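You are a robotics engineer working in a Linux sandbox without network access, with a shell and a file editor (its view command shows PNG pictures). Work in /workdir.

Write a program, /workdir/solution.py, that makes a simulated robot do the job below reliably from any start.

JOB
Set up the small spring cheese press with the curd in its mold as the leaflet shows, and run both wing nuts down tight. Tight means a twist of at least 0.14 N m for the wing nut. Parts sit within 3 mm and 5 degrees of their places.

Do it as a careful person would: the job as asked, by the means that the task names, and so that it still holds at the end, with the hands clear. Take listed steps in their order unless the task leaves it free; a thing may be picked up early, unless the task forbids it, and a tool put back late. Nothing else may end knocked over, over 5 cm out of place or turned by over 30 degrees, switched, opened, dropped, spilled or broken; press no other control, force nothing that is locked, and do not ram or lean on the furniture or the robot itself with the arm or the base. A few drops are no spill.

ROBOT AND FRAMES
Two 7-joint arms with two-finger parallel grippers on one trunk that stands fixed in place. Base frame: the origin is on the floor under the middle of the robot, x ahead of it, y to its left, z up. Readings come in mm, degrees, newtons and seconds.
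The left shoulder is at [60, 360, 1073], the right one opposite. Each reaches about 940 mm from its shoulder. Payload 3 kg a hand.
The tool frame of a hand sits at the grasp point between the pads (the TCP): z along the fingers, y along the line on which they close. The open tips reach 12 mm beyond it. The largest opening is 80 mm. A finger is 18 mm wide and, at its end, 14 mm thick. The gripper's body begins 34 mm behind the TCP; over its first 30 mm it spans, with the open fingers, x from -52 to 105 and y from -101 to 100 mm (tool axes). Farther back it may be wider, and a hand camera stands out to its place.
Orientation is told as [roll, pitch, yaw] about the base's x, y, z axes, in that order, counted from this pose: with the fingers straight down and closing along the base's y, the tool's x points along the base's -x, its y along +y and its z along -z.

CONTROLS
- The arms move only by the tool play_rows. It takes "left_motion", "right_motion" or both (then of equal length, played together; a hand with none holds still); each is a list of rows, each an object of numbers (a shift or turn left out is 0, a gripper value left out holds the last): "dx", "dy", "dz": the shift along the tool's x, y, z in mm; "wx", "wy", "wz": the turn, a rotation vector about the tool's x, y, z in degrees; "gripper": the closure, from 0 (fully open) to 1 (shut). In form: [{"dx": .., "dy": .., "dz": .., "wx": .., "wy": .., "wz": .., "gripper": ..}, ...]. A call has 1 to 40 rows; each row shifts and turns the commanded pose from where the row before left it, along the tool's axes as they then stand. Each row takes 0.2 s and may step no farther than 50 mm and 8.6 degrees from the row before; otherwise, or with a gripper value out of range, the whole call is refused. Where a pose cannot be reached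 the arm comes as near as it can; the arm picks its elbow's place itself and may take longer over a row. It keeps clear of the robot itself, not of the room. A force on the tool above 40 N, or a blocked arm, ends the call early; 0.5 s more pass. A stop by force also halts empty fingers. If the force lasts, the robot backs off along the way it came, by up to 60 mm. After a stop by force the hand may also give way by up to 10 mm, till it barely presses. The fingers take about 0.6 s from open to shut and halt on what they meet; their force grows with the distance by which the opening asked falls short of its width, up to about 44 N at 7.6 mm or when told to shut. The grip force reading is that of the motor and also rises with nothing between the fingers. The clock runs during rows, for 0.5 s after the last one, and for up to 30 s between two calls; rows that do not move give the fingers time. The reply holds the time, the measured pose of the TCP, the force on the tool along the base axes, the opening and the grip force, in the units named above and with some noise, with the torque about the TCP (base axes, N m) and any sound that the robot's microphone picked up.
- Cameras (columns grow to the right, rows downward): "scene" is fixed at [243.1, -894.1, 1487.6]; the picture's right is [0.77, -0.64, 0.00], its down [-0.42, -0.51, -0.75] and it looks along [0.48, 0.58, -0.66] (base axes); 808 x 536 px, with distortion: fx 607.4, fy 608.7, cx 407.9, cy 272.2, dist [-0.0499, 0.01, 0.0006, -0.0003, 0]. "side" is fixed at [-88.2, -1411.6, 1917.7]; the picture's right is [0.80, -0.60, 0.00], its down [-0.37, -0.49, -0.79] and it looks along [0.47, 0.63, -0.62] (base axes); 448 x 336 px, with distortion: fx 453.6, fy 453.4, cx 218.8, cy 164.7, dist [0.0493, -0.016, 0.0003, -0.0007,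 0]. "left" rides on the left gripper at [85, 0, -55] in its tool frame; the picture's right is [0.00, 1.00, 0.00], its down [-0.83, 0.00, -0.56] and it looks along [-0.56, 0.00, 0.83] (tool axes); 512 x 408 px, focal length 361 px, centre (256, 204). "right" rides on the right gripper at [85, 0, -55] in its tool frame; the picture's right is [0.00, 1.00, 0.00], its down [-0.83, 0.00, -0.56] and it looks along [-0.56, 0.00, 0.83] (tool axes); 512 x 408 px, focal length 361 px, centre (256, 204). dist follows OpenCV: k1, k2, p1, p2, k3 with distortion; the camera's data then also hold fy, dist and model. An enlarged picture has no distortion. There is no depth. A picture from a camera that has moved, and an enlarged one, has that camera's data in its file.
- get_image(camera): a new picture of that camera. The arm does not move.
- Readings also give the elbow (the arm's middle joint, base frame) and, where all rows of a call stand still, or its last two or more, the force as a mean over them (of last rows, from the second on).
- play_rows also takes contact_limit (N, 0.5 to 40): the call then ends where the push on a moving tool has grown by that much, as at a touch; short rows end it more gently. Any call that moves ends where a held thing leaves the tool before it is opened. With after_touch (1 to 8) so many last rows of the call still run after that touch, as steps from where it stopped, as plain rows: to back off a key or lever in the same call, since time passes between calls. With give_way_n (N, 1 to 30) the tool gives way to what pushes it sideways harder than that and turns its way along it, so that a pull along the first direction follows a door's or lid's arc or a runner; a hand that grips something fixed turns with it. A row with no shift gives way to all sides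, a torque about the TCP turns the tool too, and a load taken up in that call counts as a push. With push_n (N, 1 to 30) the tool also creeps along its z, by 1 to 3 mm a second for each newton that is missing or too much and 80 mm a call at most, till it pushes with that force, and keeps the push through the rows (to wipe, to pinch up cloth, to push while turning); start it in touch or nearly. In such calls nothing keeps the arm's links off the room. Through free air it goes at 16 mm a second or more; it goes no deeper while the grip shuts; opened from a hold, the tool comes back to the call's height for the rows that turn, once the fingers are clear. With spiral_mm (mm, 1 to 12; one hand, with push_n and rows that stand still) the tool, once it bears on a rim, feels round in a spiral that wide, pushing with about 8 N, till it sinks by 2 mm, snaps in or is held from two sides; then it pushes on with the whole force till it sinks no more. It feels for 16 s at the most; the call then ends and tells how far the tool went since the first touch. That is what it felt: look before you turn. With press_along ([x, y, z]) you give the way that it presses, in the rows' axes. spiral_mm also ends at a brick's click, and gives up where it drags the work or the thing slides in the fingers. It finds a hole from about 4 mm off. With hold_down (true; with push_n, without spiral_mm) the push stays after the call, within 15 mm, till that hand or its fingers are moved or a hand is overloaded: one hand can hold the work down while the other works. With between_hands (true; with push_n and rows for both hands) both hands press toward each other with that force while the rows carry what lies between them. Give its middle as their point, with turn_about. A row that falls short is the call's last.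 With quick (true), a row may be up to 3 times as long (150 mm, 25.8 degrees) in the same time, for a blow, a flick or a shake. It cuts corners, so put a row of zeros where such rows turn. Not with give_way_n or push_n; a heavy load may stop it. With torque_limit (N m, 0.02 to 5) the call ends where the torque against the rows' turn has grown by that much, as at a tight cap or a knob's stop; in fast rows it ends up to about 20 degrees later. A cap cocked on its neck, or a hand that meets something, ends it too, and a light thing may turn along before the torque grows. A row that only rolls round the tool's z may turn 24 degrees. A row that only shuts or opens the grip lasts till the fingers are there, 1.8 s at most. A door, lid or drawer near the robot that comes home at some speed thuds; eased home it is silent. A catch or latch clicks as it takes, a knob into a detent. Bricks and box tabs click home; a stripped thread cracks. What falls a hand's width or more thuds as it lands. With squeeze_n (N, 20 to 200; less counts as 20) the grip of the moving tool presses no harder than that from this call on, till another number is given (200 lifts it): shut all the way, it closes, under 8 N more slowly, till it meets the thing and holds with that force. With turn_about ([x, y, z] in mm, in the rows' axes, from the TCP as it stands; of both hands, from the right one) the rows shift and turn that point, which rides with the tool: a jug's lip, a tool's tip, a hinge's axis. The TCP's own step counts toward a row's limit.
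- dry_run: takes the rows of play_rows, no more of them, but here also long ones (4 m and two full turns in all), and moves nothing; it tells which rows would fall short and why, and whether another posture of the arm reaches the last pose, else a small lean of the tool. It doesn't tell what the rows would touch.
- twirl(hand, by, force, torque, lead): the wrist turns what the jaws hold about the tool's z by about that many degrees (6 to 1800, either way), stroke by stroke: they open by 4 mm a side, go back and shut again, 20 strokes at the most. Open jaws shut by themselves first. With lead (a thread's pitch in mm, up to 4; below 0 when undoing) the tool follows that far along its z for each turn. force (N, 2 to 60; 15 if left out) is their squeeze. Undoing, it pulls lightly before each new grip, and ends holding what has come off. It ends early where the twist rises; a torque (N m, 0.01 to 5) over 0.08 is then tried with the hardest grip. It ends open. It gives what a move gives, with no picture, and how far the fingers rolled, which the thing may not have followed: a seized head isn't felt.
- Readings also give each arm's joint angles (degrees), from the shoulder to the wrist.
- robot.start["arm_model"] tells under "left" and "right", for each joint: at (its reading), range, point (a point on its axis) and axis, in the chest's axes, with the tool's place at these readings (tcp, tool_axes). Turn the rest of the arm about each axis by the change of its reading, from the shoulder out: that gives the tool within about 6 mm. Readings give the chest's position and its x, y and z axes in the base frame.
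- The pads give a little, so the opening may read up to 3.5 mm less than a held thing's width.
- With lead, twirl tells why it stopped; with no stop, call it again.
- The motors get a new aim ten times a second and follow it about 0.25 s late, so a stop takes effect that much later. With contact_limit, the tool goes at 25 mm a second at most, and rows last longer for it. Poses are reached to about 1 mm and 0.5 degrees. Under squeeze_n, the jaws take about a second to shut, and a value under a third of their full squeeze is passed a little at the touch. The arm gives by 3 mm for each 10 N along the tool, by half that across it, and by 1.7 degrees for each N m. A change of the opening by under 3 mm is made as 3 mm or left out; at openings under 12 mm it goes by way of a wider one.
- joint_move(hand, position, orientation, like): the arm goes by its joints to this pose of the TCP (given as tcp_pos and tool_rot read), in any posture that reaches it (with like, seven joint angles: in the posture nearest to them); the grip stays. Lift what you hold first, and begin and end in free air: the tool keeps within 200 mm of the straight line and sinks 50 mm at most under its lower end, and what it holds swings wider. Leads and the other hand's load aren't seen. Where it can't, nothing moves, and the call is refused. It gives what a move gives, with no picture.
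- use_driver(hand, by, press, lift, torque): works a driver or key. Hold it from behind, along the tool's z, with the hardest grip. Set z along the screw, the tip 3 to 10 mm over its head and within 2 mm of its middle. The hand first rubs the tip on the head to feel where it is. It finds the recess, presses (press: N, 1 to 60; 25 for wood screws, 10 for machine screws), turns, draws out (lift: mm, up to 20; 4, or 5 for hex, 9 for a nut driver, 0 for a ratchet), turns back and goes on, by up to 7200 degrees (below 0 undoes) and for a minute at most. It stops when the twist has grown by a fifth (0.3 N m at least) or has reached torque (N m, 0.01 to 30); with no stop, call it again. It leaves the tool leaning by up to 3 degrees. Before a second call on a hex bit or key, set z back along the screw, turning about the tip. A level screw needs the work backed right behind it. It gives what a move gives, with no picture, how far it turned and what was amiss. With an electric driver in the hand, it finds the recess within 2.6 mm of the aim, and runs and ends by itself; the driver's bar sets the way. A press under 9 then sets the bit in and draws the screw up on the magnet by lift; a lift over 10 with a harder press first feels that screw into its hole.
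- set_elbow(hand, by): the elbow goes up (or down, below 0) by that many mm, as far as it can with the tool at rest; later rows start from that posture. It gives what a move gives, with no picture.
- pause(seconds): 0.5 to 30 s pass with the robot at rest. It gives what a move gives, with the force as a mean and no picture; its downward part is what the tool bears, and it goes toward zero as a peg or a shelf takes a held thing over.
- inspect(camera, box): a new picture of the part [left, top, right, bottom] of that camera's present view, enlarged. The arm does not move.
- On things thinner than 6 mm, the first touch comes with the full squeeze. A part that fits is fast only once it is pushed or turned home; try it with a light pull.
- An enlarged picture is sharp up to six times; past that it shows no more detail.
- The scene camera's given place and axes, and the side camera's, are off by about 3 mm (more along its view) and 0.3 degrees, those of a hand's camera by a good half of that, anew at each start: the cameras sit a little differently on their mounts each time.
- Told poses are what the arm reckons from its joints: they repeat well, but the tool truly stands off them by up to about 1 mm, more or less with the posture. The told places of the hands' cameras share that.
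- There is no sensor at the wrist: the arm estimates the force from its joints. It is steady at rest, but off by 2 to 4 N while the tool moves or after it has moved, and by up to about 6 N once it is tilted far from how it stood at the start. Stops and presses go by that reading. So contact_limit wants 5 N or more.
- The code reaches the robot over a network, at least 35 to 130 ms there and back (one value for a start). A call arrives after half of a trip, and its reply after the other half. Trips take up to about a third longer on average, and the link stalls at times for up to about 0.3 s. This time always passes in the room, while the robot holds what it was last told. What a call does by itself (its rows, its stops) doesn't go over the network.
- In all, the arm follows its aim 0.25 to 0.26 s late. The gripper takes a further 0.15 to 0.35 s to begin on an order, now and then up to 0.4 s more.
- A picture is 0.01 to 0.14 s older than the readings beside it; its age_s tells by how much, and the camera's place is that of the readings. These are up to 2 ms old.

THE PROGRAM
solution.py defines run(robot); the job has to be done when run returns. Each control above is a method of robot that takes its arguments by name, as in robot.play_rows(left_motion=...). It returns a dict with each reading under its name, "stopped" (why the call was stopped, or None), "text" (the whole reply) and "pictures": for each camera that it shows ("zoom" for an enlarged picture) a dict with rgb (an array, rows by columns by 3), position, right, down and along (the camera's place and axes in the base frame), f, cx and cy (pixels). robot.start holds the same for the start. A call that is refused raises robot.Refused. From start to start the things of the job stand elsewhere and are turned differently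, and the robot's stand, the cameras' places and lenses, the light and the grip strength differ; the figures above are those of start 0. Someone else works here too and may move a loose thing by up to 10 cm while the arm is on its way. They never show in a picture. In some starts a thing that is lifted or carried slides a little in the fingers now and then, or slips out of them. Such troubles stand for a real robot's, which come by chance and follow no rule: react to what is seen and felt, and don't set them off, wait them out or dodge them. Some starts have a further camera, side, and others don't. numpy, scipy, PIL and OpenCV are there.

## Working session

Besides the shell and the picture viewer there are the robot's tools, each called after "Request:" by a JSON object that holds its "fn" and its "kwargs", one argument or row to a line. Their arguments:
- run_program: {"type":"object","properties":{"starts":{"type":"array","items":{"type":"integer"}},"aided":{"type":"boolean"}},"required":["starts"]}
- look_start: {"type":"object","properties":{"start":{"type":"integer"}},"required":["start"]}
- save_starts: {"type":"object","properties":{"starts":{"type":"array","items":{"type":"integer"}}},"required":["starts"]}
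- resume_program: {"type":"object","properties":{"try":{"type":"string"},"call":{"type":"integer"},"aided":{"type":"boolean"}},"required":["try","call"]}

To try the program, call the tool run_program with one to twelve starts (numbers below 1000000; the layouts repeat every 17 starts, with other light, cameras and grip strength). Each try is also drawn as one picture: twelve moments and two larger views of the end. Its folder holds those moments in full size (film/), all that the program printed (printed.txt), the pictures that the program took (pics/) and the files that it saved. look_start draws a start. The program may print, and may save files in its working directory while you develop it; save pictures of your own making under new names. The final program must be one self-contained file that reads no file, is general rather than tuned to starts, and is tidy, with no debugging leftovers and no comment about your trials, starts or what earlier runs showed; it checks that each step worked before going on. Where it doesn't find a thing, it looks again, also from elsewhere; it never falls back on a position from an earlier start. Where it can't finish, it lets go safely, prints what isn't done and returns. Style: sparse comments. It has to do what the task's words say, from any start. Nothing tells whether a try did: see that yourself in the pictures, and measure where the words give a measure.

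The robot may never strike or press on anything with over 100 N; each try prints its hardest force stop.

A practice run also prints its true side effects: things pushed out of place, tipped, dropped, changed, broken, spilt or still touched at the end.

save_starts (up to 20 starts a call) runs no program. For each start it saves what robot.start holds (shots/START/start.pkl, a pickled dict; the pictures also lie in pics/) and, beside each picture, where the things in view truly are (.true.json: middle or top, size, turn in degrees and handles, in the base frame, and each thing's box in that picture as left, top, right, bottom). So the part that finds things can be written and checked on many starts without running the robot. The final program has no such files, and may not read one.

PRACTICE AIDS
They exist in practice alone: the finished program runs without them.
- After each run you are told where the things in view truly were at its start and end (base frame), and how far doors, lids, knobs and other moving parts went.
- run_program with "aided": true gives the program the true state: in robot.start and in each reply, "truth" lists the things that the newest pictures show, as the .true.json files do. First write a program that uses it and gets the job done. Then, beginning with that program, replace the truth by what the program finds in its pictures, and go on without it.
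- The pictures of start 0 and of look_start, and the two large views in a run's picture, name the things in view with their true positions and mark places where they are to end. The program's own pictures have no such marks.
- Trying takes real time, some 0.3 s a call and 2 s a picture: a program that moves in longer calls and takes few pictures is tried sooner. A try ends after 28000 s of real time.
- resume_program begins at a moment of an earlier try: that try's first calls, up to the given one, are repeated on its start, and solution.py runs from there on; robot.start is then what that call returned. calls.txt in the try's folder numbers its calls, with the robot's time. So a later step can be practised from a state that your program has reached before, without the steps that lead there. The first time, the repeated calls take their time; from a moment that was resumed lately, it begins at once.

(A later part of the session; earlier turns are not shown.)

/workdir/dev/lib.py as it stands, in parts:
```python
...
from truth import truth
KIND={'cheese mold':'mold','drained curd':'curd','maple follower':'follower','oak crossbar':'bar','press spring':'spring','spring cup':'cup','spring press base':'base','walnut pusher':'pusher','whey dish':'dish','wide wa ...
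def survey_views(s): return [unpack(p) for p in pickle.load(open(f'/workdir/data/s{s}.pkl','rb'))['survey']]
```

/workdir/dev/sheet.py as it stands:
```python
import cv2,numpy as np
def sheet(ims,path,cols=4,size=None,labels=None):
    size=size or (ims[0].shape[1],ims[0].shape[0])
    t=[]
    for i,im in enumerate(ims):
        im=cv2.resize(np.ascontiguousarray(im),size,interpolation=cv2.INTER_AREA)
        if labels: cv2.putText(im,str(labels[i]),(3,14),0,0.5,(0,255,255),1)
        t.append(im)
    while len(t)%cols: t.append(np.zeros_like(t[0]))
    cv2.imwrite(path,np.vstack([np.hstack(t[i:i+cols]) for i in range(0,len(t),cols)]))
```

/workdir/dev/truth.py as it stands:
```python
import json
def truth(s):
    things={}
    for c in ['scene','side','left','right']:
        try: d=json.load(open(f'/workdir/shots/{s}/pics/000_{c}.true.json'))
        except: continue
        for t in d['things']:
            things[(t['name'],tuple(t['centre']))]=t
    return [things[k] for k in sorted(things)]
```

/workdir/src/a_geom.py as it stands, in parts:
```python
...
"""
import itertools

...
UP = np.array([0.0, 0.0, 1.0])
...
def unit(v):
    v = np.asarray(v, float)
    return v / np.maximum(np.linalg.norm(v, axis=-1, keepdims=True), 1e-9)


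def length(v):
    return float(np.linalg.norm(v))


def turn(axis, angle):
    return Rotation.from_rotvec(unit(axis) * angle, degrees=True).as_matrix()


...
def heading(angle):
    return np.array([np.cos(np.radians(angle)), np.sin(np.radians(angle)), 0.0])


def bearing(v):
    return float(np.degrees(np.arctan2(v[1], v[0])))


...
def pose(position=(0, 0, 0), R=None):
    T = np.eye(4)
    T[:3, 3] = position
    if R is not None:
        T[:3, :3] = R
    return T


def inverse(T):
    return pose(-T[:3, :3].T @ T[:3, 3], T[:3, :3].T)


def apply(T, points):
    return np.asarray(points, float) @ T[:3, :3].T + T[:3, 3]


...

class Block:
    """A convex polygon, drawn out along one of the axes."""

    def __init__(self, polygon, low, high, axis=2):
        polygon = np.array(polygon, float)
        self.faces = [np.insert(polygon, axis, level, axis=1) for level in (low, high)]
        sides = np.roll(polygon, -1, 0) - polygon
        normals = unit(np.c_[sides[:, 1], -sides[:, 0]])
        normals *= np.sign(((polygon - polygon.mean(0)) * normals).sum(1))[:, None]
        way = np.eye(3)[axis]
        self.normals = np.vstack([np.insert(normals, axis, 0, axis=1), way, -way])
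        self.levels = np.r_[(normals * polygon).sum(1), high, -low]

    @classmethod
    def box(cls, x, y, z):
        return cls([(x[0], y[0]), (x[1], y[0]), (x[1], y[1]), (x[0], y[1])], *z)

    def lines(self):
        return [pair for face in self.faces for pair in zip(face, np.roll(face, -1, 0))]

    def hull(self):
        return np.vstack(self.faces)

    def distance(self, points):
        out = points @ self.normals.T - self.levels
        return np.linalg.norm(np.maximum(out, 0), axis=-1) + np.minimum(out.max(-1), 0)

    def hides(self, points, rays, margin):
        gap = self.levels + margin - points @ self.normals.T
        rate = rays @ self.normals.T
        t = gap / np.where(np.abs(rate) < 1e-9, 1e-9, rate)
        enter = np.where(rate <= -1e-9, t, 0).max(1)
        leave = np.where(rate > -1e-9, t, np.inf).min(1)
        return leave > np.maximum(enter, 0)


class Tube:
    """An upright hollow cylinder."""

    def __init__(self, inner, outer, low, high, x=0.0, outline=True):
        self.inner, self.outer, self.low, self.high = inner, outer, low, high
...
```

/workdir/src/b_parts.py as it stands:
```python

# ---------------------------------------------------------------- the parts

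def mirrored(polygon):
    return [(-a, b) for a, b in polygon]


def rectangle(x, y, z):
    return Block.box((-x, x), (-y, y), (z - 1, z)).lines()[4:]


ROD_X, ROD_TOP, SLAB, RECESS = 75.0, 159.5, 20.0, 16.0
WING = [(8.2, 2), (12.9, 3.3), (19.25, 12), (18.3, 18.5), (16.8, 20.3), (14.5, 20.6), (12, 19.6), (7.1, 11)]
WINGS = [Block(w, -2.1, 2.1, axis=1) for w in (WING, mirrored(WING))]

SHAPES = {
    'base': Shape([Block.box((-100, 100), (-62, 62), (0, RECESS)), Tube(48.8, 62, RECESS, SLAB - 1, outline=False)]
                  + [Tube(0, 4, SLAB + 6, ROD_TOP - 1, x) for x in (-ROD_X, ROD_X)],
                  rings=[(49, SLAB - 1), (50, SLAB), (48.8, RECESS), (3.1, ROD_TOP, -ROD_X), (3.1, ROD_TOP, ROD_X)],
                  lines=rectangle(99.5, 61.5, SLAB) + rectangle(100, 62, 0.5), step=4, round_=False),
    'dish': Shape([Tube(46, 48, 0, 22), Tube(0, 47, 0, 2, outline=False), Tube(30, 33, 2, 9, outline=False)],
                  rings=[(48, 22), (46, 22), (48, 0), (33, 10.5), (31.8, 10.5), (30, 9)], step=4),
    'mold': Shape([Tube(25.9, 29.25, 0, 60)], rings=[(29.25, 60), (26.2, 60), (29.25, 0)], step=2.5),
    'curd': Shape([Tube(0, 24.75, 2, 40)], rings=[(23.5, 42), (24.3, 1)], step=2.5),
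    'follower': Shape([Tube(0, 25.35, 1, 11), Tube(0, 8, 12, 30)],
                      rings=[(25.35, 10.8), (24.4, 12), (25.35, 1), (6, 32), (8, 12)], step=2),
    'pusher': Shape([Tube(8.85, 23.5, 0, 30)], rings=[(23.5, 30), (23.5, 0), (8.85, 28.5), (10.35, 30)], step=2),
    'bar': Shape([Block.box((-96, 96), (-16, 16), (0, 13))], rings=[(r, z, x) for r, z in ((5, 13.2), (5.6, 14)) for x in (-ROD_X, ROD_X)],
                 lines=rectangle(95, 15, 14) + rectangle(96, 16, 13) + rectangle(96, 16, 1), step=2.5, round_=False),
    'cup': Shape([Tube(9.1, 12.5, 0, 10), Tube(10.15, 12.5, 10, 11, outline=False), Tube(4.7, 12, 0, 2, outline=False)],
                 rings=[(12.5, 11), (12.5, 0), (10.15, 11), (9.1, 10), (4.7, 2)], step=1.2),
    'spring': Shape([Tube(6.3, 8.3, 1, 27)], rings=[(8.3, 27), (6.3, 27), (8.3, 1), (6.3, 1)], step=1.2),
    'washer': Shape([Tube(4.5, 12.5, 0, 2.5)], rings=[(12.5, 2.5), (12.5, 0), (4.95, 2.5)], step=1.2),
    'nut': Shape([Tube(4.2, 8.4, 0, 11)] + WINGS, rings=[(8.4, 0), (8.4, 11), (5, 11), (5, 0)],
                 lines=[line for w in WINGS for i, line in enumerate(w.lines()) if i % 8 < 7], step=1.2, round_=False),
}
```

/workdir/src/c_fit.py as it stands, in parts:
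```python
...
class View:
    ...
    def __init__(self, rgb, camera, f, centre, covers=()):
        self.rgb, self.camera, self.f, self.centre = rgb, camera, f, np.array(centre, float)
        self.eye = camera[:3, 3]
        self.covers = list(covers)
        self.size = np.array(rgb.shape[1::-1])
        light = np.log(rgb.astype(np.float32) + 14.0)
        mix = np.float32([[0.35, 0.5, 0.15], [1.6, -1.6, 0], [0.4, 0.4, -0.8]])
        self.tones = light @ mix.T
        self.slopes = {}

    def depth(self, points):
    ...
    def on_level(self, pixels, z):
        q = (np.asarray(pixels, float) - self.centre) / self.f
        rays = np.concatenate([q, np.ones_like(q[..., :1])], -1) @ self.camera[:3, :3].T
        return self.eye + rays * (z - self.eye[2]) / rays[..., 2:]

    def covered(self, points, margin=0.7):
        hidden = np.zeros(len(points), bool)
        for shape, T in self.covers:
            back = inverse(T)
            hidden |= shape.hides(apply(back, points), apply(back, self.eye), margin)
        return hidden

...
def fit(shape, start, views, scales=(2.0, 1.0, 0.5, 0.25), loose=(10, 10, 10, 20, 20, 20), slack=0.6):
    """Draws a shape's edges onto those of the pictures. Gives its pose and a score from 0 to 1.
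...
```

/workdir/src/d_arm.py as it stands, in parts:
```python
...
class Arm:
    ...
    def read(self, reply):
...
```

View /workdir/dev/v.png

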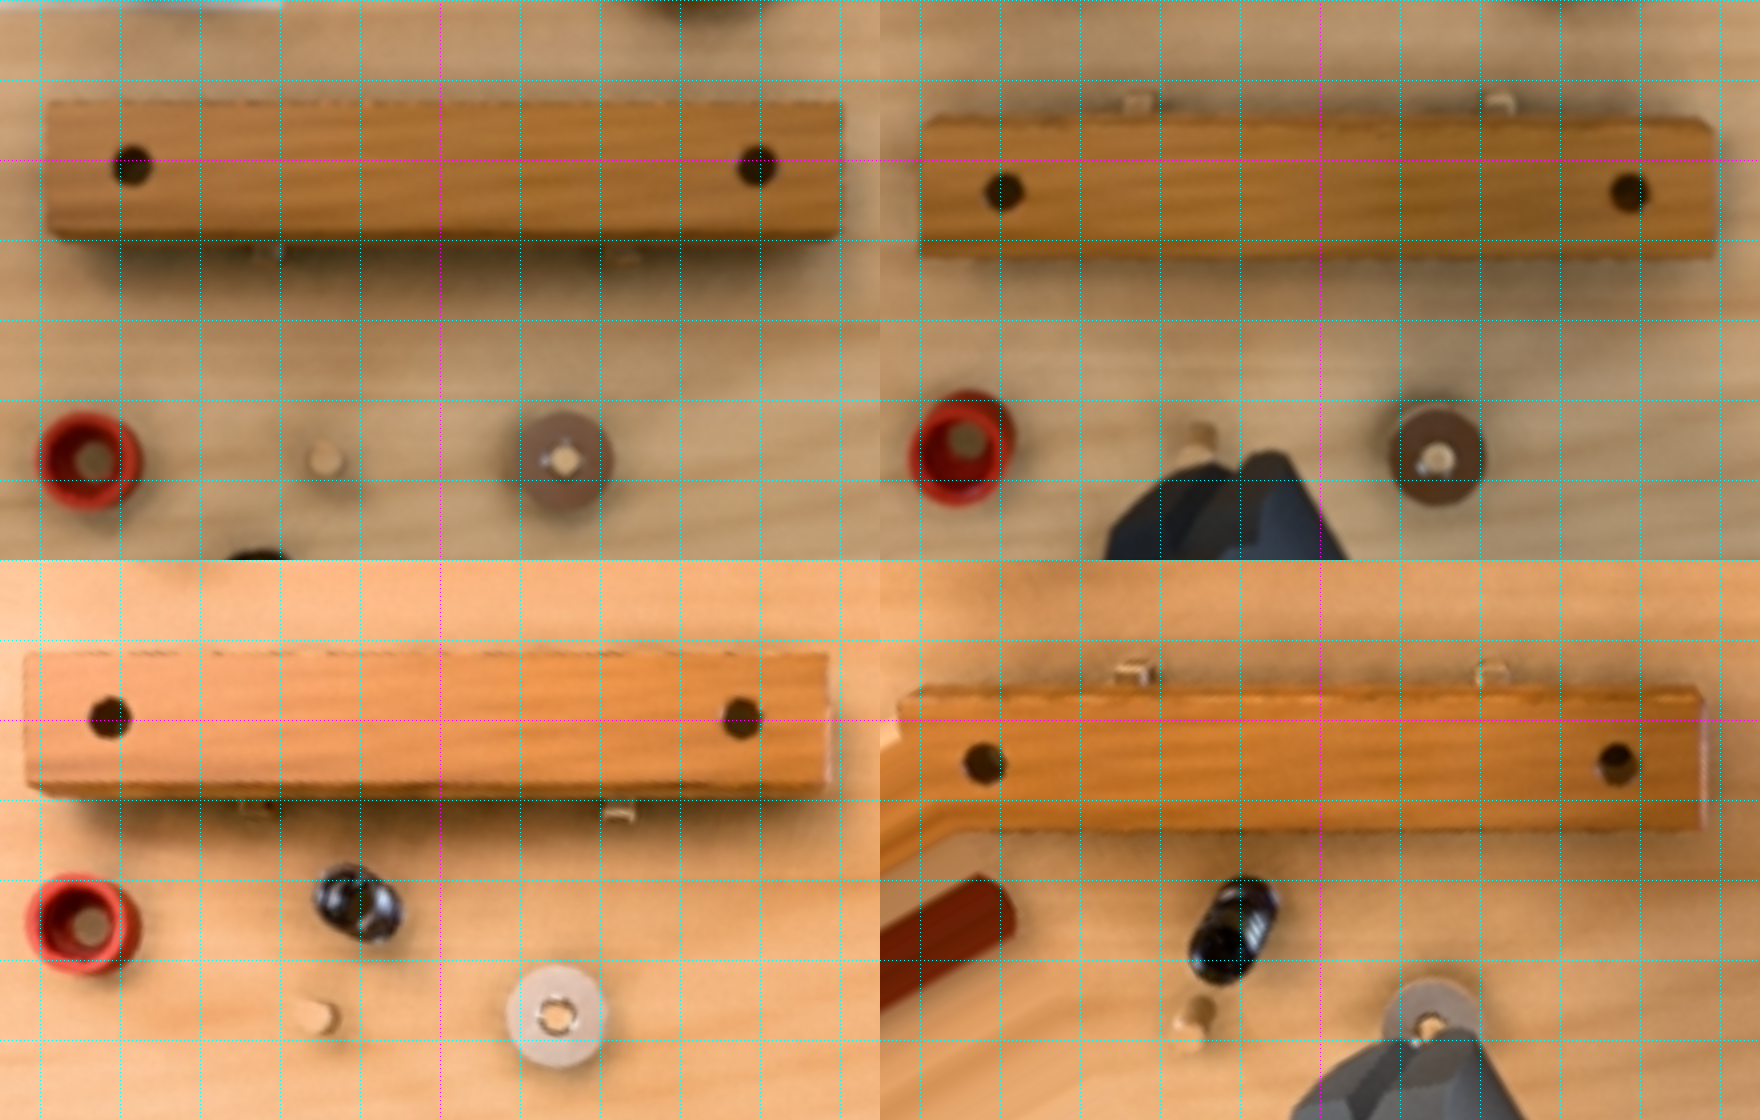

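```bash
cd /workdir; python3 - <<'E'
s=open('src/a_geom.py').read()
a=s.index('class Block:')
s=s[:a]+'''class Block:
    """A convex polygon, drawn out along one of the axes."""

    def __init__(self, polygon, low, high, axis=2):
        polygon = np.array(polygon, float)
        self.faces = [np.insert(polygon, axis, level, axis=1) for level in (low, high)]
        self.corners = np.vstack(self.faces)
        sides = np.roll(polygon, -1, 0) - polygon
        normals = unit(np.c_[sides[:, 1], -sides[:, 0]])
        normals *= np.sign(((polygon - polygon.mean(0)) * normals).sum(1))[:, None]
        way = np.eye(3)[axis]
        self.normals = np.vstack([np.insert(normals, axis, 0, axis=1), way, -way])
        self.levels = np.r_[(normals * polygon).sum(1), high, -low]

    @classmethod
    def box(cls, x, y, z):
        return cls([(x[0], y[0]), (x[1], y[0]), (x[1], y[1]), (x[0], y[1])], *z)

    def lines(self):
        return [pair for face in self.faces for pair in zip(face, np.roll(face, -1, 0))]

    def skin(self):
        return np.vstack([self.corners] + [segment(a, b, 3)[0] for a, b in self.lines() + list(zip(*self.faces))])

    def distance(self, points):
        out = points @ self.normals.T - self.levels
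        return np.linalg.norm(np.maximum(out, 0), axis=-1) + np.minimum(out.max(-1), 0)

    def hides(self, points, rays, margin):
        gap = self.levels + margin - points @ self.normals.T
        rate = rays @ self.normals.T
        t = gap / np.where(np.abs(rate) < 1e-9, 1e-9, rate)
        enter = np.where(rate <= -1e-9, t, 0).max(1)
        leave = np.where(rate > -1e-9, t, np.inf).min(1)
        return leave > np.maximum(enter, 0)


class Tube:
    """An upright hollow cylinder."""

    def __init__(self, inner, outer, low, high, at=(0, 0), outline=True):
        self.inner, self.outer, self.low, self.high = inner, outer, low, high
        self.at, self.outline = np.r_[at, 0.0], outline
        self.corners = np.vstack([ring(outer, z, at, count=24)[0] for z in (low, high)])

    def skin(self):
        levels = np.linspace(self.low, self.high, 2 + int((self.high - self.low) / 6))
        return np.vstack([ring(r, z, self.at[:2], count=4 + int(1.6 * r))[0]
                          for r, zs in ((self.outer, levels), (self.inner, [self.high])) for z in zs])

    def distance(self, points):
        x, y, z = np.moveaxis(points - self.at, -1, 0)
        r = np.hypot(x, y)
        across = np.maximum(r - self.outer, self.inner - r if self.inner else -np.inf)
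        along = np.maximum(z - self.high, self.low - z)
        return np.hypot(np.maximum(across, 0), np.maximum(along, 0)) + np.minimum(np.maximum(across, along), 0)

    def hides(self, points, rays, margin):
        x, y, z = (points - self.at).T
        rise = np.where(np.abs(rays[:, 2]) < 1e-9, 1e-9, rays[:, 2])
        ends = np.sort([(self.low - margin - z) / rise, (self.high + margin - z) / rise], axis=0)
        a = np.maximum(rays[:, 0] ** 2 + rays[:, 1] ** 2, 1e-12)
        middle = -(x * rays[:, 0] + y * rays[:, 1]) / a

        def half(radius):
            return np.sqrt(np.maximum(middle ** 2 - (x * x + y * y - radius ** 2) / a, 0))

        outer = half(self.outer + margin)
        inner = half(self.inner - margin) if self.inner else 0.0
        enter, leave = np.maximum(ends[0], 0), ends[1]
        first = np.minimum(leave, middle - inner) > np.maximum(enter, middle - outer)
        second = np.minimum(leave, middle + outer) > np.maximum(enter, middle + inner)
        return first | second


def ring(radius, z, at=(0, 0), count=48):
    a = (np.arange(count) + 0.5) * 2 * np.pi / count
    zero = np.zeros(count)
    return (np.c_[at[0] + radius * np.cos(a), at[1] + radius * np.sin(a), zero + z],
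            np.c_[-np.sin(a), np.cos(a), zero])


def segment(a, b, step):
    a, b = np.asarray(a, float), np.asarray(b, float)
    count = max(1, int(round(length(b - a) / step)))
    t = (np.arange(count)[:, None] + 0.5) / count
    return a + t * (b - a), np.tile(unit(b - a), (count, 1))


class Shape:
    """Solids that hide and collide, and the edges that show in a picture."""

    def __init__(self, solids, rings=(), lines=(), step=1.5):
        self.solids, self.step = solids, step
        pieces = [ring(*r, count=max(12, int(2 * np.pi * r[0] / step))) for r in rings]
        pieces += [segment(a, b, step) for a, b in lines]
        self.points = np.vstack([p[0] for p in pieces] or [np.zeros((0, 3))])
        self.tangents = np.vstack([p[1] for p in pieces] or [np.zeros((0, 3))])
        self.round = not lines
        self.corners = np.vstack([s.corners for s in solids])
        self.height = self.corners[:, 2].max()
        self.middle = np.array([0, 0, (self.corners[:, 2].min() + self.height) / 2])
        self.radius = np.linalg.norm(self.corners - self.middle, axis=1).max()

    @functools.cached_property
    def skin(self):
        return np.vstack([s.skin() for s in self.solids])

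    def distance(self, points):
        return np.min([s.distance(points) for s in self.solids], axis=0)

    def hides(self, points, eye, margin):
        rays = unit(eye - points)
        return np.any([s.hides(points, rays, margin) for s in self.solids], axis=0)

    def edges(self, eye):
        """Points and tangents of the edges that are seen from the eye."""
        pieces = [(self.points, self.tangents)]
        for s in self.solids:
            if isinstance(s, Tube) and s.outline:
                way = (eye - s.at)[:2]
                if length(way) > 1.5 * s.outer:
                    spread = np.degrees(np.arccos(s.outer / length(way)))
                    for side in (-1, 1):
                        foot = s.at + s.outer * heading(bearing(way) + side * spread)
                        steep = length(way) / length(eye - foot)
                        pieces.append(segment(foot + s.low * UP, foot + s.high * UP, self.step / steep))
        points, tangents = (np.vstack(p) for p in zip(*pieces))
        seen = ~self.hides(points, eye, -0.12)
        return points[seen], tangents[seen]
'''
s=s.replace('import itertools','import functools\nimport itertools')
open('src/a_geom.py','w').write(s)
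open('src/b_parts.py','w').write('''

# ---------------------------------------------------------------- the parts

def rectangle(x, y, z):
    return Block.box((-x, x), (-y, y), (z - 1, z)).lines()[4:]


ROD_TOP, SLAB, RECESS, BOARD = 159.5, 20.0, 16.0, 12.0
RODS = [(-75.0, 0.0), (75.0, 0.0)]
WING = [(8.2, 2), (12.9, 3.3), (19.25, 12), (18.3, 18.5), (16.8, 20.3), (14.5, 20.6), (12, 19.6), (7.1, 11)]
WINGS = [Block([(side * x, z) for x, z in WING], -2.1, 2.1, axis=1) for side in (-1, 1)]

SHAPES = {
    'board': Shape([Block.box((-130, 130), (-110, 110), (0, BOARD)), Tube(0, 4.5, BOARD, 26, (-30, -75), False),
                    Tube(0, 7, BOARD, 20, (30, -75), False), Tube(0, 3.6, 20, 24, (30, -75), False)],
                   lines=rectangle(129.5, 109.5, BOARD) + rectangle(130, 110, 0.5), step=6),
    'rests': Shape([Block.box((x - 4.5, x + 4.5), (-26, 16), (BOARD, 22)) for x in (-45, 45)]),
    'base': Shape([Block.box((-100, 100), (-62, 62), (0, RECESS)), Tube(48.8, 62, RECESS, SLAB - 1, outline=False)]
                  + [Block.box((50 * side, 100 * side), (-62, 62), (RECESS, SLAB - 1)) for side in (-1, 1)]
                  + [Tube(0, 4, SLAB + 6, ROD_TOP - 1, at) for at in RODS],
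                  rings=[(49, SLAB - 1), (50, SLAB), (48.8, RECESS)] + [(3.1, ROD_TOP, at) for at in RODS],
                  lines=rectangle(99.5, 61.5, SLAB) + rectangle(100, 62, 0.5), step=4),
    'rod': Shape([Tube(0, 4, -25, -1)], rings=[(3.1, 0), (4, -1)], step=0.7),
    'dish': Shape([Tube(46, 48, 0, 22), Tube(0, 47, 0, 2, outline=False), Tube(30, 33, 2, 9, outline=False)],
                  rings=[(48, 22), (46, 22), (48, 0), (33, 10.5), (31.8, 10.5), (30, 9)], step=4),
    'mold': Shape([Tube(25.9, 29.25, 0, 60)], rings=[(29.25, 60), (26.2, 60), (29.25, 0)], step=2.5),
    'curd': Shape([Tube(0, 24.75, 2, 40)], rings=[(23.5, 42), (24.3, 1)], step=2.5),
    'follower': Shape([Tube(0, 25.35, 1, 11), Tube(0, 8, 12, 30)],
                      rings=[(25.35, 10.8), (24.4, 12), (25.35, 1), (6, 32), (8, 12)], step=2),
    'pusher': Shape([Tube(8.85, 23.5, 0, 30)], rings=[(23.5, 30), (23.5, 0), (8.85, 28.5), (10.35, 30)], step=2),
    'bar': Shape([Block.box((-96, 96), (-16, 16), (0, 13))],
                 rings=[(r, z, at) for r, z in ((5, 13.2), (5.6, 14)) for at in RODS],
                 lines=rectangle(95, 15, 14) + rectangle(96, 16, 13) + rectangle(96, 16, 1), step=2.5),
    'cup': Shape([Tube(9.1, 12.5, 0, 10), Tube(10.15, 12.5, 10, 11, outline=False), Tube(4.7, 12, 0, 2, outline=False)],
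                 rings=[(12.5, 11), (12.5, 0), (10.15, 11), (9.1, 10), (4.7, 2), (4.7, 0)], step=1.2),
    'spring': Shape([Tube(6.3, 8.3, 1, 27)], rings=[(8.3, 27), (6.3, 27), (8.3, 1), (6.3, 1)], step=1.2),
    'washer': Shape([Tube(4.5, 12.5, 0, 2.5)], rings=[(12.5, 2.5), (12.5, 0), (4.95, 2.5)], step=1.2),
    'nut': Shape([Tube(4.2, 8.4, 0, 11)] + WINGS, rings=[(8.4, 0), (8.4, 11), (5, 11), (5, 0)],
                 lines=[line for w in WINGS for i, line in enumerate(w.lines()) if i % 8 < 7], step=1.2),
}

STOCK = {'board': 2, 'base': 1, 'bar': 1, 'dish': 1, 'mold': 1, 'curd': 1, 'follower': 1, 'pusher': 1,
         'cup': 2, 'washer': 2, 'nut': 2, 'spring': 2}

# Lightness, redness and yellowness against the wood all round, with their spreads.
# The other things are found by their edges, at the given height above the table.
COLOURS = {'mold': ((0.55, -0.35, -0.36), (0.35, 0.12, 0.13)), 'curd': ((0.47, -0.27, -0.18), (0.25, 0.09, 0.1)),
           'follower': ((0.14, 0.1, 0.36), (0.3, 0.12, 0.15)), 'pusher': ((-0.8, 0.42, 0.45), (0.35, 0.2, 0.3)),
           'cup': ((-0.7, 1.45, 0.4), (0.7, 0.45, 0.4)), 'nut': ((-0.35, 0.14, 0.7), (0.6, 0.2, 0.26)),
           'spring': ((-1.4, -0.05, -0.12), (0.5, 0.35, 0.35))}
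EDGE_LEVELS = {'board': [12], 'base': [20], 'bar': [36, 20], 'dish': [22, 34], 'washer': [22, 14, 3]}

# The leans at which a thing may rest.
LEANS = {'cup': (0, 32, 90, 180), 'spring': (0, 90), 'nut': (0, 90, 124, 180), 'follower': (0, 20, 70, 135),
         'pusher': (0, 20, 90), 'mold': (0, 90), 'curd': (0, 90), 'dish': (0, 10), 'washer': (0, 25)}


class Thing:
    def __init__(self, kind, T):
        self.kind, self.shape, self.pose = kind, SHAPES[kind], T
        self.placed = False

    @property
    def middle(self):
        return apply(self.pose, self.shape.middle)

    def distance(self, points):
        return self.shape.distance(apply(inverse(self.pose), points))
''')
s=open('src/c_fit.py').read()
s=s.replace('''        self.tones = light @ mix.T
''','''        self.tones = light @ mix.T
        self.tones -= np.median(self.tones[::4, ::4].reshape(-1, 3), axis=0)
''')
s+='''

def best_fit(shape, starts, views, scales, loose=(10, 10, 10, 20, 20, 20), slack=0.6):
    """Fits from many starts, keeping the better ones from scale to scale."""
    found = [(T, 0.0) for T in starts]
    for scale in scales:
        found = sorted((fit(shape, T, views, [scale], loose, slack) for T, _ in found), key=lambda f: -f[1])
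        found = found[:max(3, len(found) // 4)]
    return found[0]
'''
open('src/c_fit.py','w').write(s)
E
cat > src/e_find.py <<'E'


# ---------------------------------------------------------------- finding things

class Mosaic:
    """Plumb views laid together on level planes, one cell to the mm."""

    def __init__(self, views):
        self.views = views
        eyes = np.array([v.eye[:2] for v in views])
        self.origin = eyes.min(0) - 160
        self.size = (eyes.max(0) + 160 - self.origin).astype(int)
        self.trust = [self.weights(v) for v in views]
        self.layers = {}

    @staticmethod
    def weights(view):
        pixels = np.stack(np.meshgrid(*(np.arange(4, n, 8) for n in view.size)), -1)
        clear = ~view.covered(view.on_level(pixels.reshape(-1, 2), view.eye[2] - 300), 4.0).reshape(pixels.shape[:2])
        weight = clear * np.exp(-((pixels - view.centre) ** 2).sum(-1) / (0.42 * view.f) ** 2)
        weight[[0, -1]] = weight[:, [0, -1]] = 0
        return cv2.resize(weight.astype(np.float32), tuple(view.size))

    def flatten(self, view, image, z, cell=1):
        corners = np.float32([[0, 0], [1, 0], [1, 1], [0, 1]]) * view.size
        target = (view.on_level(corners, z)[:, :2] - self.origin) / cell
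        H = cv2.getPerspectiveTransform(np.float32(corners), np.float32(target))
        return cv2.warpPerspective(image, H, tuple(self.size // cell))

    def layer(self, z):
        """Mean colours and mean edge directions (as doubled angles) at a height."""
        if z not in self.layers:
            total, weights = 0.0, 0.02
            for view, trust in zip(self.views, self.trust):
                tones, weight = self.flatten(view, view.tones, z), self.flatten(view, trust, z)[..., None]
                gx, gy = (cv2.Sobel(cv2.GaussianBlur(tones, (0, 0), 0.8), cv2.CV_32F, d, 1 - d) for d in (1, 0))
                plain = (gx * gx + gy * gy) @ np.ones(3, np.float32) + 0.03
                edges = [(gx * gx - gy * gy) @ np.ones(3, np.float32) / plain, 2 * gx * gy @ np.ones(3, np.float32) / plain]
                total, weights = total + weight * np.dstack([tones] + edges), weights + weight
            self.layers[z] = total / weights
        return self.layers[z]

    def sharpest_level(self, levels):
        """The height at which the views agree best."""
        details = [cv2.GaussianBlur(v.tones[..., 0], (0, 0), 1.5) - cv2.GaussianBlur(v.tones[..., 0], (0, 0), 5)
                   for v in self.views]
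        details = [np.tanh(d / 0.02) * np.sqrt(t) for d, t in zip(details, self.trust)]

        def agreement(z):
            flat = np.array([self.flatten(v, d, z, 3) for v, d in zip(self.views, details)])
            return (flat.sum(0) ** 2).sum() / (flat ** 2).sum()
        return max(levels, key=agreement)

    def by_colour(self, kind, z):
        mean, spread = COLOURS[kind]
        like = np.exp(-0.5 * (((self.layer(z)[..., :3] - np.float32(mean)) / np.float32(spread)) ** 2).sum(-1))
        size = SHAPES[kind].radius
        return cv2.GaussianBlur(like, (0, 0), size / 3.5) - cv2.GaussianBlur(like, (0, 0), size)

    def by_edges(self, kind, z, yaw):
        shape = SHAPES[kind]
        cell = 1 + int(shape.radius / 45)
        edges = cv2.resize(self.layer(z)[..., 3:], None, fx=1 / cell, fy=1 / cell, interpolation=cv2.INTER_AREA)
        points, tangents = shape.edges(2000 * UP)
        top = (points[:, 2] > 1) & (points[:, 2] < 30)
        points, tangents = (a[top] @ turn(UP, yaw).T for a in (points, tangents))
        half = int(np.abs(points[:, :2]).max() / cell) + 3
        kernel = np.zeros((2 * half + 1, 2 * half + 1, 2), np.float32)
        doubled = 2 * np.arctan2(tangents[:, 0], -tangents[:, 1])
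        x, y = np.round(points[:, :2] / cell + half).astype(int).T
        np.add.at(kernel, (y, x), np.c_[np.cos(doubled), np.sin(doubled)] / len(points))
        kernel = cv2.GaussianBlur(kernel, (0, 0), 0.6)
        match = sum(cv2.filter2D(edges[..., i], -1, kernel[..., i], borderType=cv2.BORDER_CONSTANT) for i in (0, 1))
        return cv2.resize(match, tuple(self.size))

    def spots(self, kind, table, count):
        """The likeliest places for a kind of thing: strength, point and turn."""
        shape = SHAPES[kind]
        if kind in COLOURS:
            z = round(table + 6 + 0.6 * shape.height)
            maps = [(self.by_colour(kind, z), z, 0)]
        else:
            maps = ((self.by_edges(kind, round(table + level), yaw), table + level, yaw)
                    for level in EDGE_LEVELS[kind] for yaw in ([0] if shape.round else range(-180, 0, 3)))
        peaks, apart = [], min(0.8 * shape.radius, 40)
        for strength, z, yaw in maps:
            for _ in range(count):
                _, best, _, cell = cv2.minMaxLoc(strength)
                peaks.append((best, np.r_[self.origin + cell, z], yaw))
                cv2.circle(strength, cell, int(apart), 0, -1)
        kept = []
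        for peak in sorted(peaks, key=lambda p: -p[0]):
            if all(length((peak[1] - other[1])[:2]) > apart for other in kept):
                kept.append(peak)
        return kept[:count]


def resting_poses(kind, point, floors, yaw=0.0):
    """The ways in which a thing may rest with its middle over a point."""
    shape = SHAPES[kind]
    for tilt, floor in itertools.product(LEANS.get(kind, [0]), floors):
        if kind not in LEANS or (shape.round and tilt % 180 == 0):
            yaws = [yaw]
        else:
            yaws = range(0, 180 if tilt % 180 == 0 or (kind, tilt) == ('spring', 90) else 360, 30 if tilt > 45 or not shape.round else 60)
        for R in (turn(UP, y) @ turn([1, 0, 0], tilt) for y in yaws):
            position = np.r_[point[:2], 0] - R @ shape.middle
            position[2] = floor - min((shape.corners @ R.T)[:, 2].min(), 0)
            yield pose(position, R)
E
cat > dev/t4.py <<'E'
import sys,time; sys.path.insert(0,'/workdir/dev')
from lib import *
np.set_printoptions(precision=2,suppress=True)
from collections import defaultdict
res=defaultdict(list)
for s in map(int,sys.argv[1:]):
    t0=time.time()
    vs=survey_views(s); m=Mosaic(vs)
    lev=m.sharpest_level(range(650,850,6))
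    tr=truth(s); line=[]
    for k,n in STOCK.items():
        sp=m.spots(k,745,n+8)
        tt=[np.array(t['centre']) for t in tr if KIND.get(t['name'])==k]
        if k=='board' and len(tt)<2: tt=[np.array([t['centre'][0]+5,t['centre'][1],0]) for t in tr if t['name']=='oak crossbar']+tt
        ranks=[next((i for i,p in enumerate(sp) if length((p[1]-c)[:2])<12),-1) for c in tt]
        false=[p[0] for i,p in enumerate(sp) if i not in ranks]
        line.append('%s%s %s/%.2f'%(k[:4],ranks,','.join('%.2f'%sp[i][0] for i in ranks),false[0]))
    print(s,lev,'%.0fs'%(time.time()-t0),' '.join(line).replace(', ',','),flush=True)
E
(python3 dev/t4.py 0 1 2 3 4 5 6 7 8 > /tmp/a.txt 2>&1 & python3 dev/t4.py 9 10 11 12 13 14 15 16 > /tmp/b.txt 2>&1; wait); cat /tmp/a.txt /tmp/b.txt
```

```text
0 758 9s boar[0,1] 0.43,0.41/0.32 base[0] 0.55/0.42 bar[0] 0.64/0.41 dish[0] 0.70/0.41 mold[-1] 0.25/0.38 curd[0] 0.56/0.19 foll[5] 0.23/0.48 push[0] 0.50/0.44 cup[0,2] 0.39,0.38/0.39 wash[3,2] 0.65,0.69/0.91 nut[5,2] 0.38,0.44/0.57 spri[1,0] 0.44,0.55/0.28
1 752 8s boar[1,0] 0.45,0.45/0.40 base[0] 0.57/0.42 bar[0] 0.61/0.40 dish[0] 0.73/0.45 mold[-1] 0.28/0.43 curd[0] 0.54/0.14 foll[0] 0.46/0.39 push[-1] 0.38/0.45 cup[0,2] 0.40,0.33/0.34 wash[2,3] 0.82,0.63/0.92 nut[1,2] 0.42,0.41/0.47 spri[0,2] 0.53,0.31/0.34
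2 758 8s boar[1,0] 0.47,0.64/0.33 base[0] 0.55/0.43 bar[0] 0.59/0.39 dish[0] 0.69/0.42 mold[-1] 0.17/0.43 curd[0] 0.52/0.19 foll[0] 0.49/0.37 push[-1] 0.36/0.52 cup[1,0] 0.38,0.41/0.35 wash[4,2] 0.57,0.74/0.90 nut[0,5] 0.43,0.26/0.37 spri[1,0] 0.37,0.50/0.34
3 758 9s boar[1,0] 0.45,0.53/0.39 base[0] 0.55/0.43 bar[0] 0.65/0.42 dish[0] 0.70/0.40 mold[-1] 0.14/0.29 curd[0] 0.54/0.20 foll[0] 0.56/0.34 push[-1] 0.42/0.48 cup[1,0] 0.39,0.58/0.36 wash[1,3] 0.73,0.60/0.92 nut[3,0] 0.32,0.44/0.37 spri[1,0] 0.37,0.59/0.28
4 752 9s boar[1,0] 0.48,0.51/0.33 base[0] 0.60/0.43 bar[0] 0.61/0.43 dish[0] 0.69/0.46 mold[-1] 0.18/0.41 curd[0] 0.56/0.22 foll[0] 0.42/0.38 push[-1] 0.37/0.48 cup[1,0] 0.38,0.60/0.37 wash[2,1] 0.63,0.63/0.88 nut[-1,2] 0.29,0.42/0.57 spri[1,0] 0.33,0.40/0.33
5 758 9s boar[-1,0] 0.28,0.53/0.42 base[0] 0.53/0.41 bar[0] 0.59/0.42 dish[0] 0.67/0.39 mold[-1] 0.25/0.40 curd[0] 0.50/0.21 foll[0] 0.57/0.34 push[-1] 0.39/0.48 cup[0,2] 0.45,0.41/0.45 wash[4,2] 0.50,0.64/0.90 nut[2,-1] 0.44,0.28/0.59 spri[0,1] 0.42,0.41/0.29
6 758 9s boar[-1] 0.29/0.54 base[0] 0.56/0.39 bar[0] 0.60/0.43 dish[0] 0.71/0.39 mold[-1] 0.30/0.50 curd[0] 0.53/0.26 foll[-1] 0.28/0.48 push[-1] 0.33/0.49 cup[0,2] 0.45,0.40/0.44 wash[3,2] 0.63,0.71/0.91 nut[1,0] 0.39,0.40/0.38 spri[1,0] 0.42,0.46/0.30
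7 752 9s boar[1,0] 0.47,0.55/0.35 base[0] 0.59/0.43 bar[0] 0.57/0.40 dish[0] 0.68/0.38 mold[-1] 0.22/0.56 curd[-1] 0.21/0.55 foll[0] 0.46/0.30 push[-1] 0.31/0.48 cup[0,1] 0.38,0.38/0.35 wash[3,2] 0.72,0.74/0.90 nut[0,1] 0.33,0.33/0.28 spri[0,1] 0.42,0.41/0.32
8 758 8s boar[-1,0] 0.25,0.49/0.45 base[0] 0.55/0.42 bar[0] 0.64/0.42 dish[0] 0.71/0.43 mold[-1] 0.13/0.40 curd[0] 0.55/0.22 foll[0] 0.48/0.37 push[0] 0.52/0.41 cup[0,2] 0.41,0.39/0.39 wash[3,2] 0.68,0.71/0.89 nut[7,2] 0.33,0.38/0.55 spri[1,0] 0.51,0.52/0.27
9 752 9s boar[1,0] 0.48,0.54/0.33 base[0] 0.57/0.44 bar[0] 0.63/0.41 dish[0] 0.69/0.42 mold[-1] 0.29/0.52 curd[0] 0.54/0.23 foll[-1] 0.26/0.45 push[-1] 0.39/0.48 cup[0,1] 0.38,0.32/0.25 wash[3,1] 0.62,0.78/0.87 nut[0,1] 0.42,0.39/0.39 spri[1,0] 0.40,0.52/0.32
10 752 9s boar[1,0] 0.45,0.56/0.34 base[0] 0.55/0.40 bar[0] 0.56/0.42 dish[0] 0.65/0.38 mold[-1] 0.20/0.48 curd[0] 0.54/0.16 foll[0] 0.44/0.42 push[-1] 0.35/0.47 cup[0,1] 0.39,0.38/0.36 wash[2,3] 0.69,0.67/0.91 nut[-1,2] 0.27,0.46/0.54 spri[1,0] 0.47,0.55/0.28
11 752 9s boar[1] 0.44/0.47 base[0] 0.55/0.38 bar[0] 0.63/0.41 dish[0] 0.68/0.42 mold[-1] 0.15/0.33 curd[0] 0.51/0.26 foll[0] 0.55/0.37 push[-1] 0.32/0.42 cup[1,0] 0.39,0.48/0.33 wash[1,2] 0.72,0.72/0.86 nut[0,1] 0.42,0.37/0.36 spri[0,1] 0.46,0.45/0.41
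12 758 9s boar[-1,0] 0.25,0.52/0.43 base[0] 0.53/0.47 bar[0] 0.64/0.41 dish[0] 0.73/0.38 mold[-1] 0.13/0.37 curd[0] 0.45/0.24 foll[0] 0.53/0.35 push[-1] 0.31/0.45 cup[0,1] 0.47,0.43/0.42 wash[3,2] 0.75,0.81/0.89 nut[1,0] 0.42,0.43/0.35 spri[1,0] 0.46,0.54/0.33
13 758 9s boar[1,0] 0.45,0.58/0.36 base[0] 0.52/0.47 bar[0] 0.63/0.42 dish[0] 0.64/0.40 mold[-1] 0.16/0.45 curd[0] 0.52/0.21 foll[0] 0.51/0.38 push[-1] 0.25/0.42 cup[1,0] 0.43,0.46/0.42 wash[3,2] 0.64,0.76/0.90 nut[0,3] 0.35,0.31/0.33 spri[1,0] 0.44,0.46/0.28
14 758 9s boar[-1,0] 0.28,0.56/0.50 base[0] 0.56/0.45 bar[0] 0.63/0.42 dish[0] 0.68/0.41 mold[-1] 0.27/0.50 curd[0] 0.66/0.36 foll[0] 0.54/0.31 push[-1] 0.36/0.48 cup[1,0] 0.36,0.40/0.36 wash[3,2] 0.65,0.73/0.93 nut[6,5] 0.29,0.35/0.62 spri[1,0] 0.40,0.48/0.33
15 758 9s boar[1,0] 0.43,0.56/0.34 base[0] 0.53/0.42 bar[0] 0.60/0.42 dish[0] 0.67/0.44 mold[-1] 0.18/0.46 curd[0] 0.55/0.14 foll[0] 0.43/0.36 push[-1] 0.36/0.50 cup[1,0] 0.39,0.45/0.38 wash[3,2] 0.64,0.69/0.90 nut[4,2] 0.36,0.43/0.56 spri[1,0] 0.38,0.46/0.31
16 758 9s boar[-1,0] 0.27,0.56/0.47 base[0] 0.55/0.48 bar[0] 0.59/0.43 dish[0] 0.71/0.41 mold[-1] 0.32/0.45 curd[-1] 0.18/0.54 foll[0] 0.47/0.42 push[-1] 0.39/0.49 cup[0,1] 0.42,0.41/0.41 wash[3,2] 0.53,0.68/0.85 nut[4,0] 0.35,0.49/0.48 spri[0,1] 0.44,0.37/0.31
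```

```bash
cd /workdir; python3 - <<'E'
import sys,time; sys.path.insert(0,'/workdir/dev')
from lib import *
np.set_printoptions(precision=2,suppress=True)
ims=[]
for s in (5,14):
    vs=survey_views(s); m=Mosaic(vs)
    print(m.spots('board',745,4))
    L=m.layer(757); e=L[...,3:]
    hsv=np.dstack([(np.degrees(np.arctan2(e[...,1],e[...,0]))%360/2),np.full(e.shape[:2],255),np.clip(np.hypot(e[...,0],e[...,1])*255,0,255)]).astype(np.uint8)
    ims.append(np.rot90(cv2.cvtColor(hsv,cv2.COLOR_HSV2BGR)[::-1],1))
sheet(ims,'dev/v.png',1)
E
```

```text
[(0.52762770652771, array([758.9,  85.4, 757. ]), -90), (0.41500887274742126, array([ 773.9, -462.6,  757. ]), -90), (0.3305715322494507, array([ 789.9, -226.6,  757. ]), -180), (0.3281572163105011, array([654.9,  85.4, 757. ]), -90)]
[(0.5611136555671692, array([759.6, 135.5, 757. ]), -90), (0.4960123598575592, array([ 747.6, -415.5,  757. ]), -90), (0.39006951451301575, array([ 836.6, -419.5,  757. ]), -93), (0.3367238938808441, array([ 887.6, -411.5,  757. ]), -87)]
```

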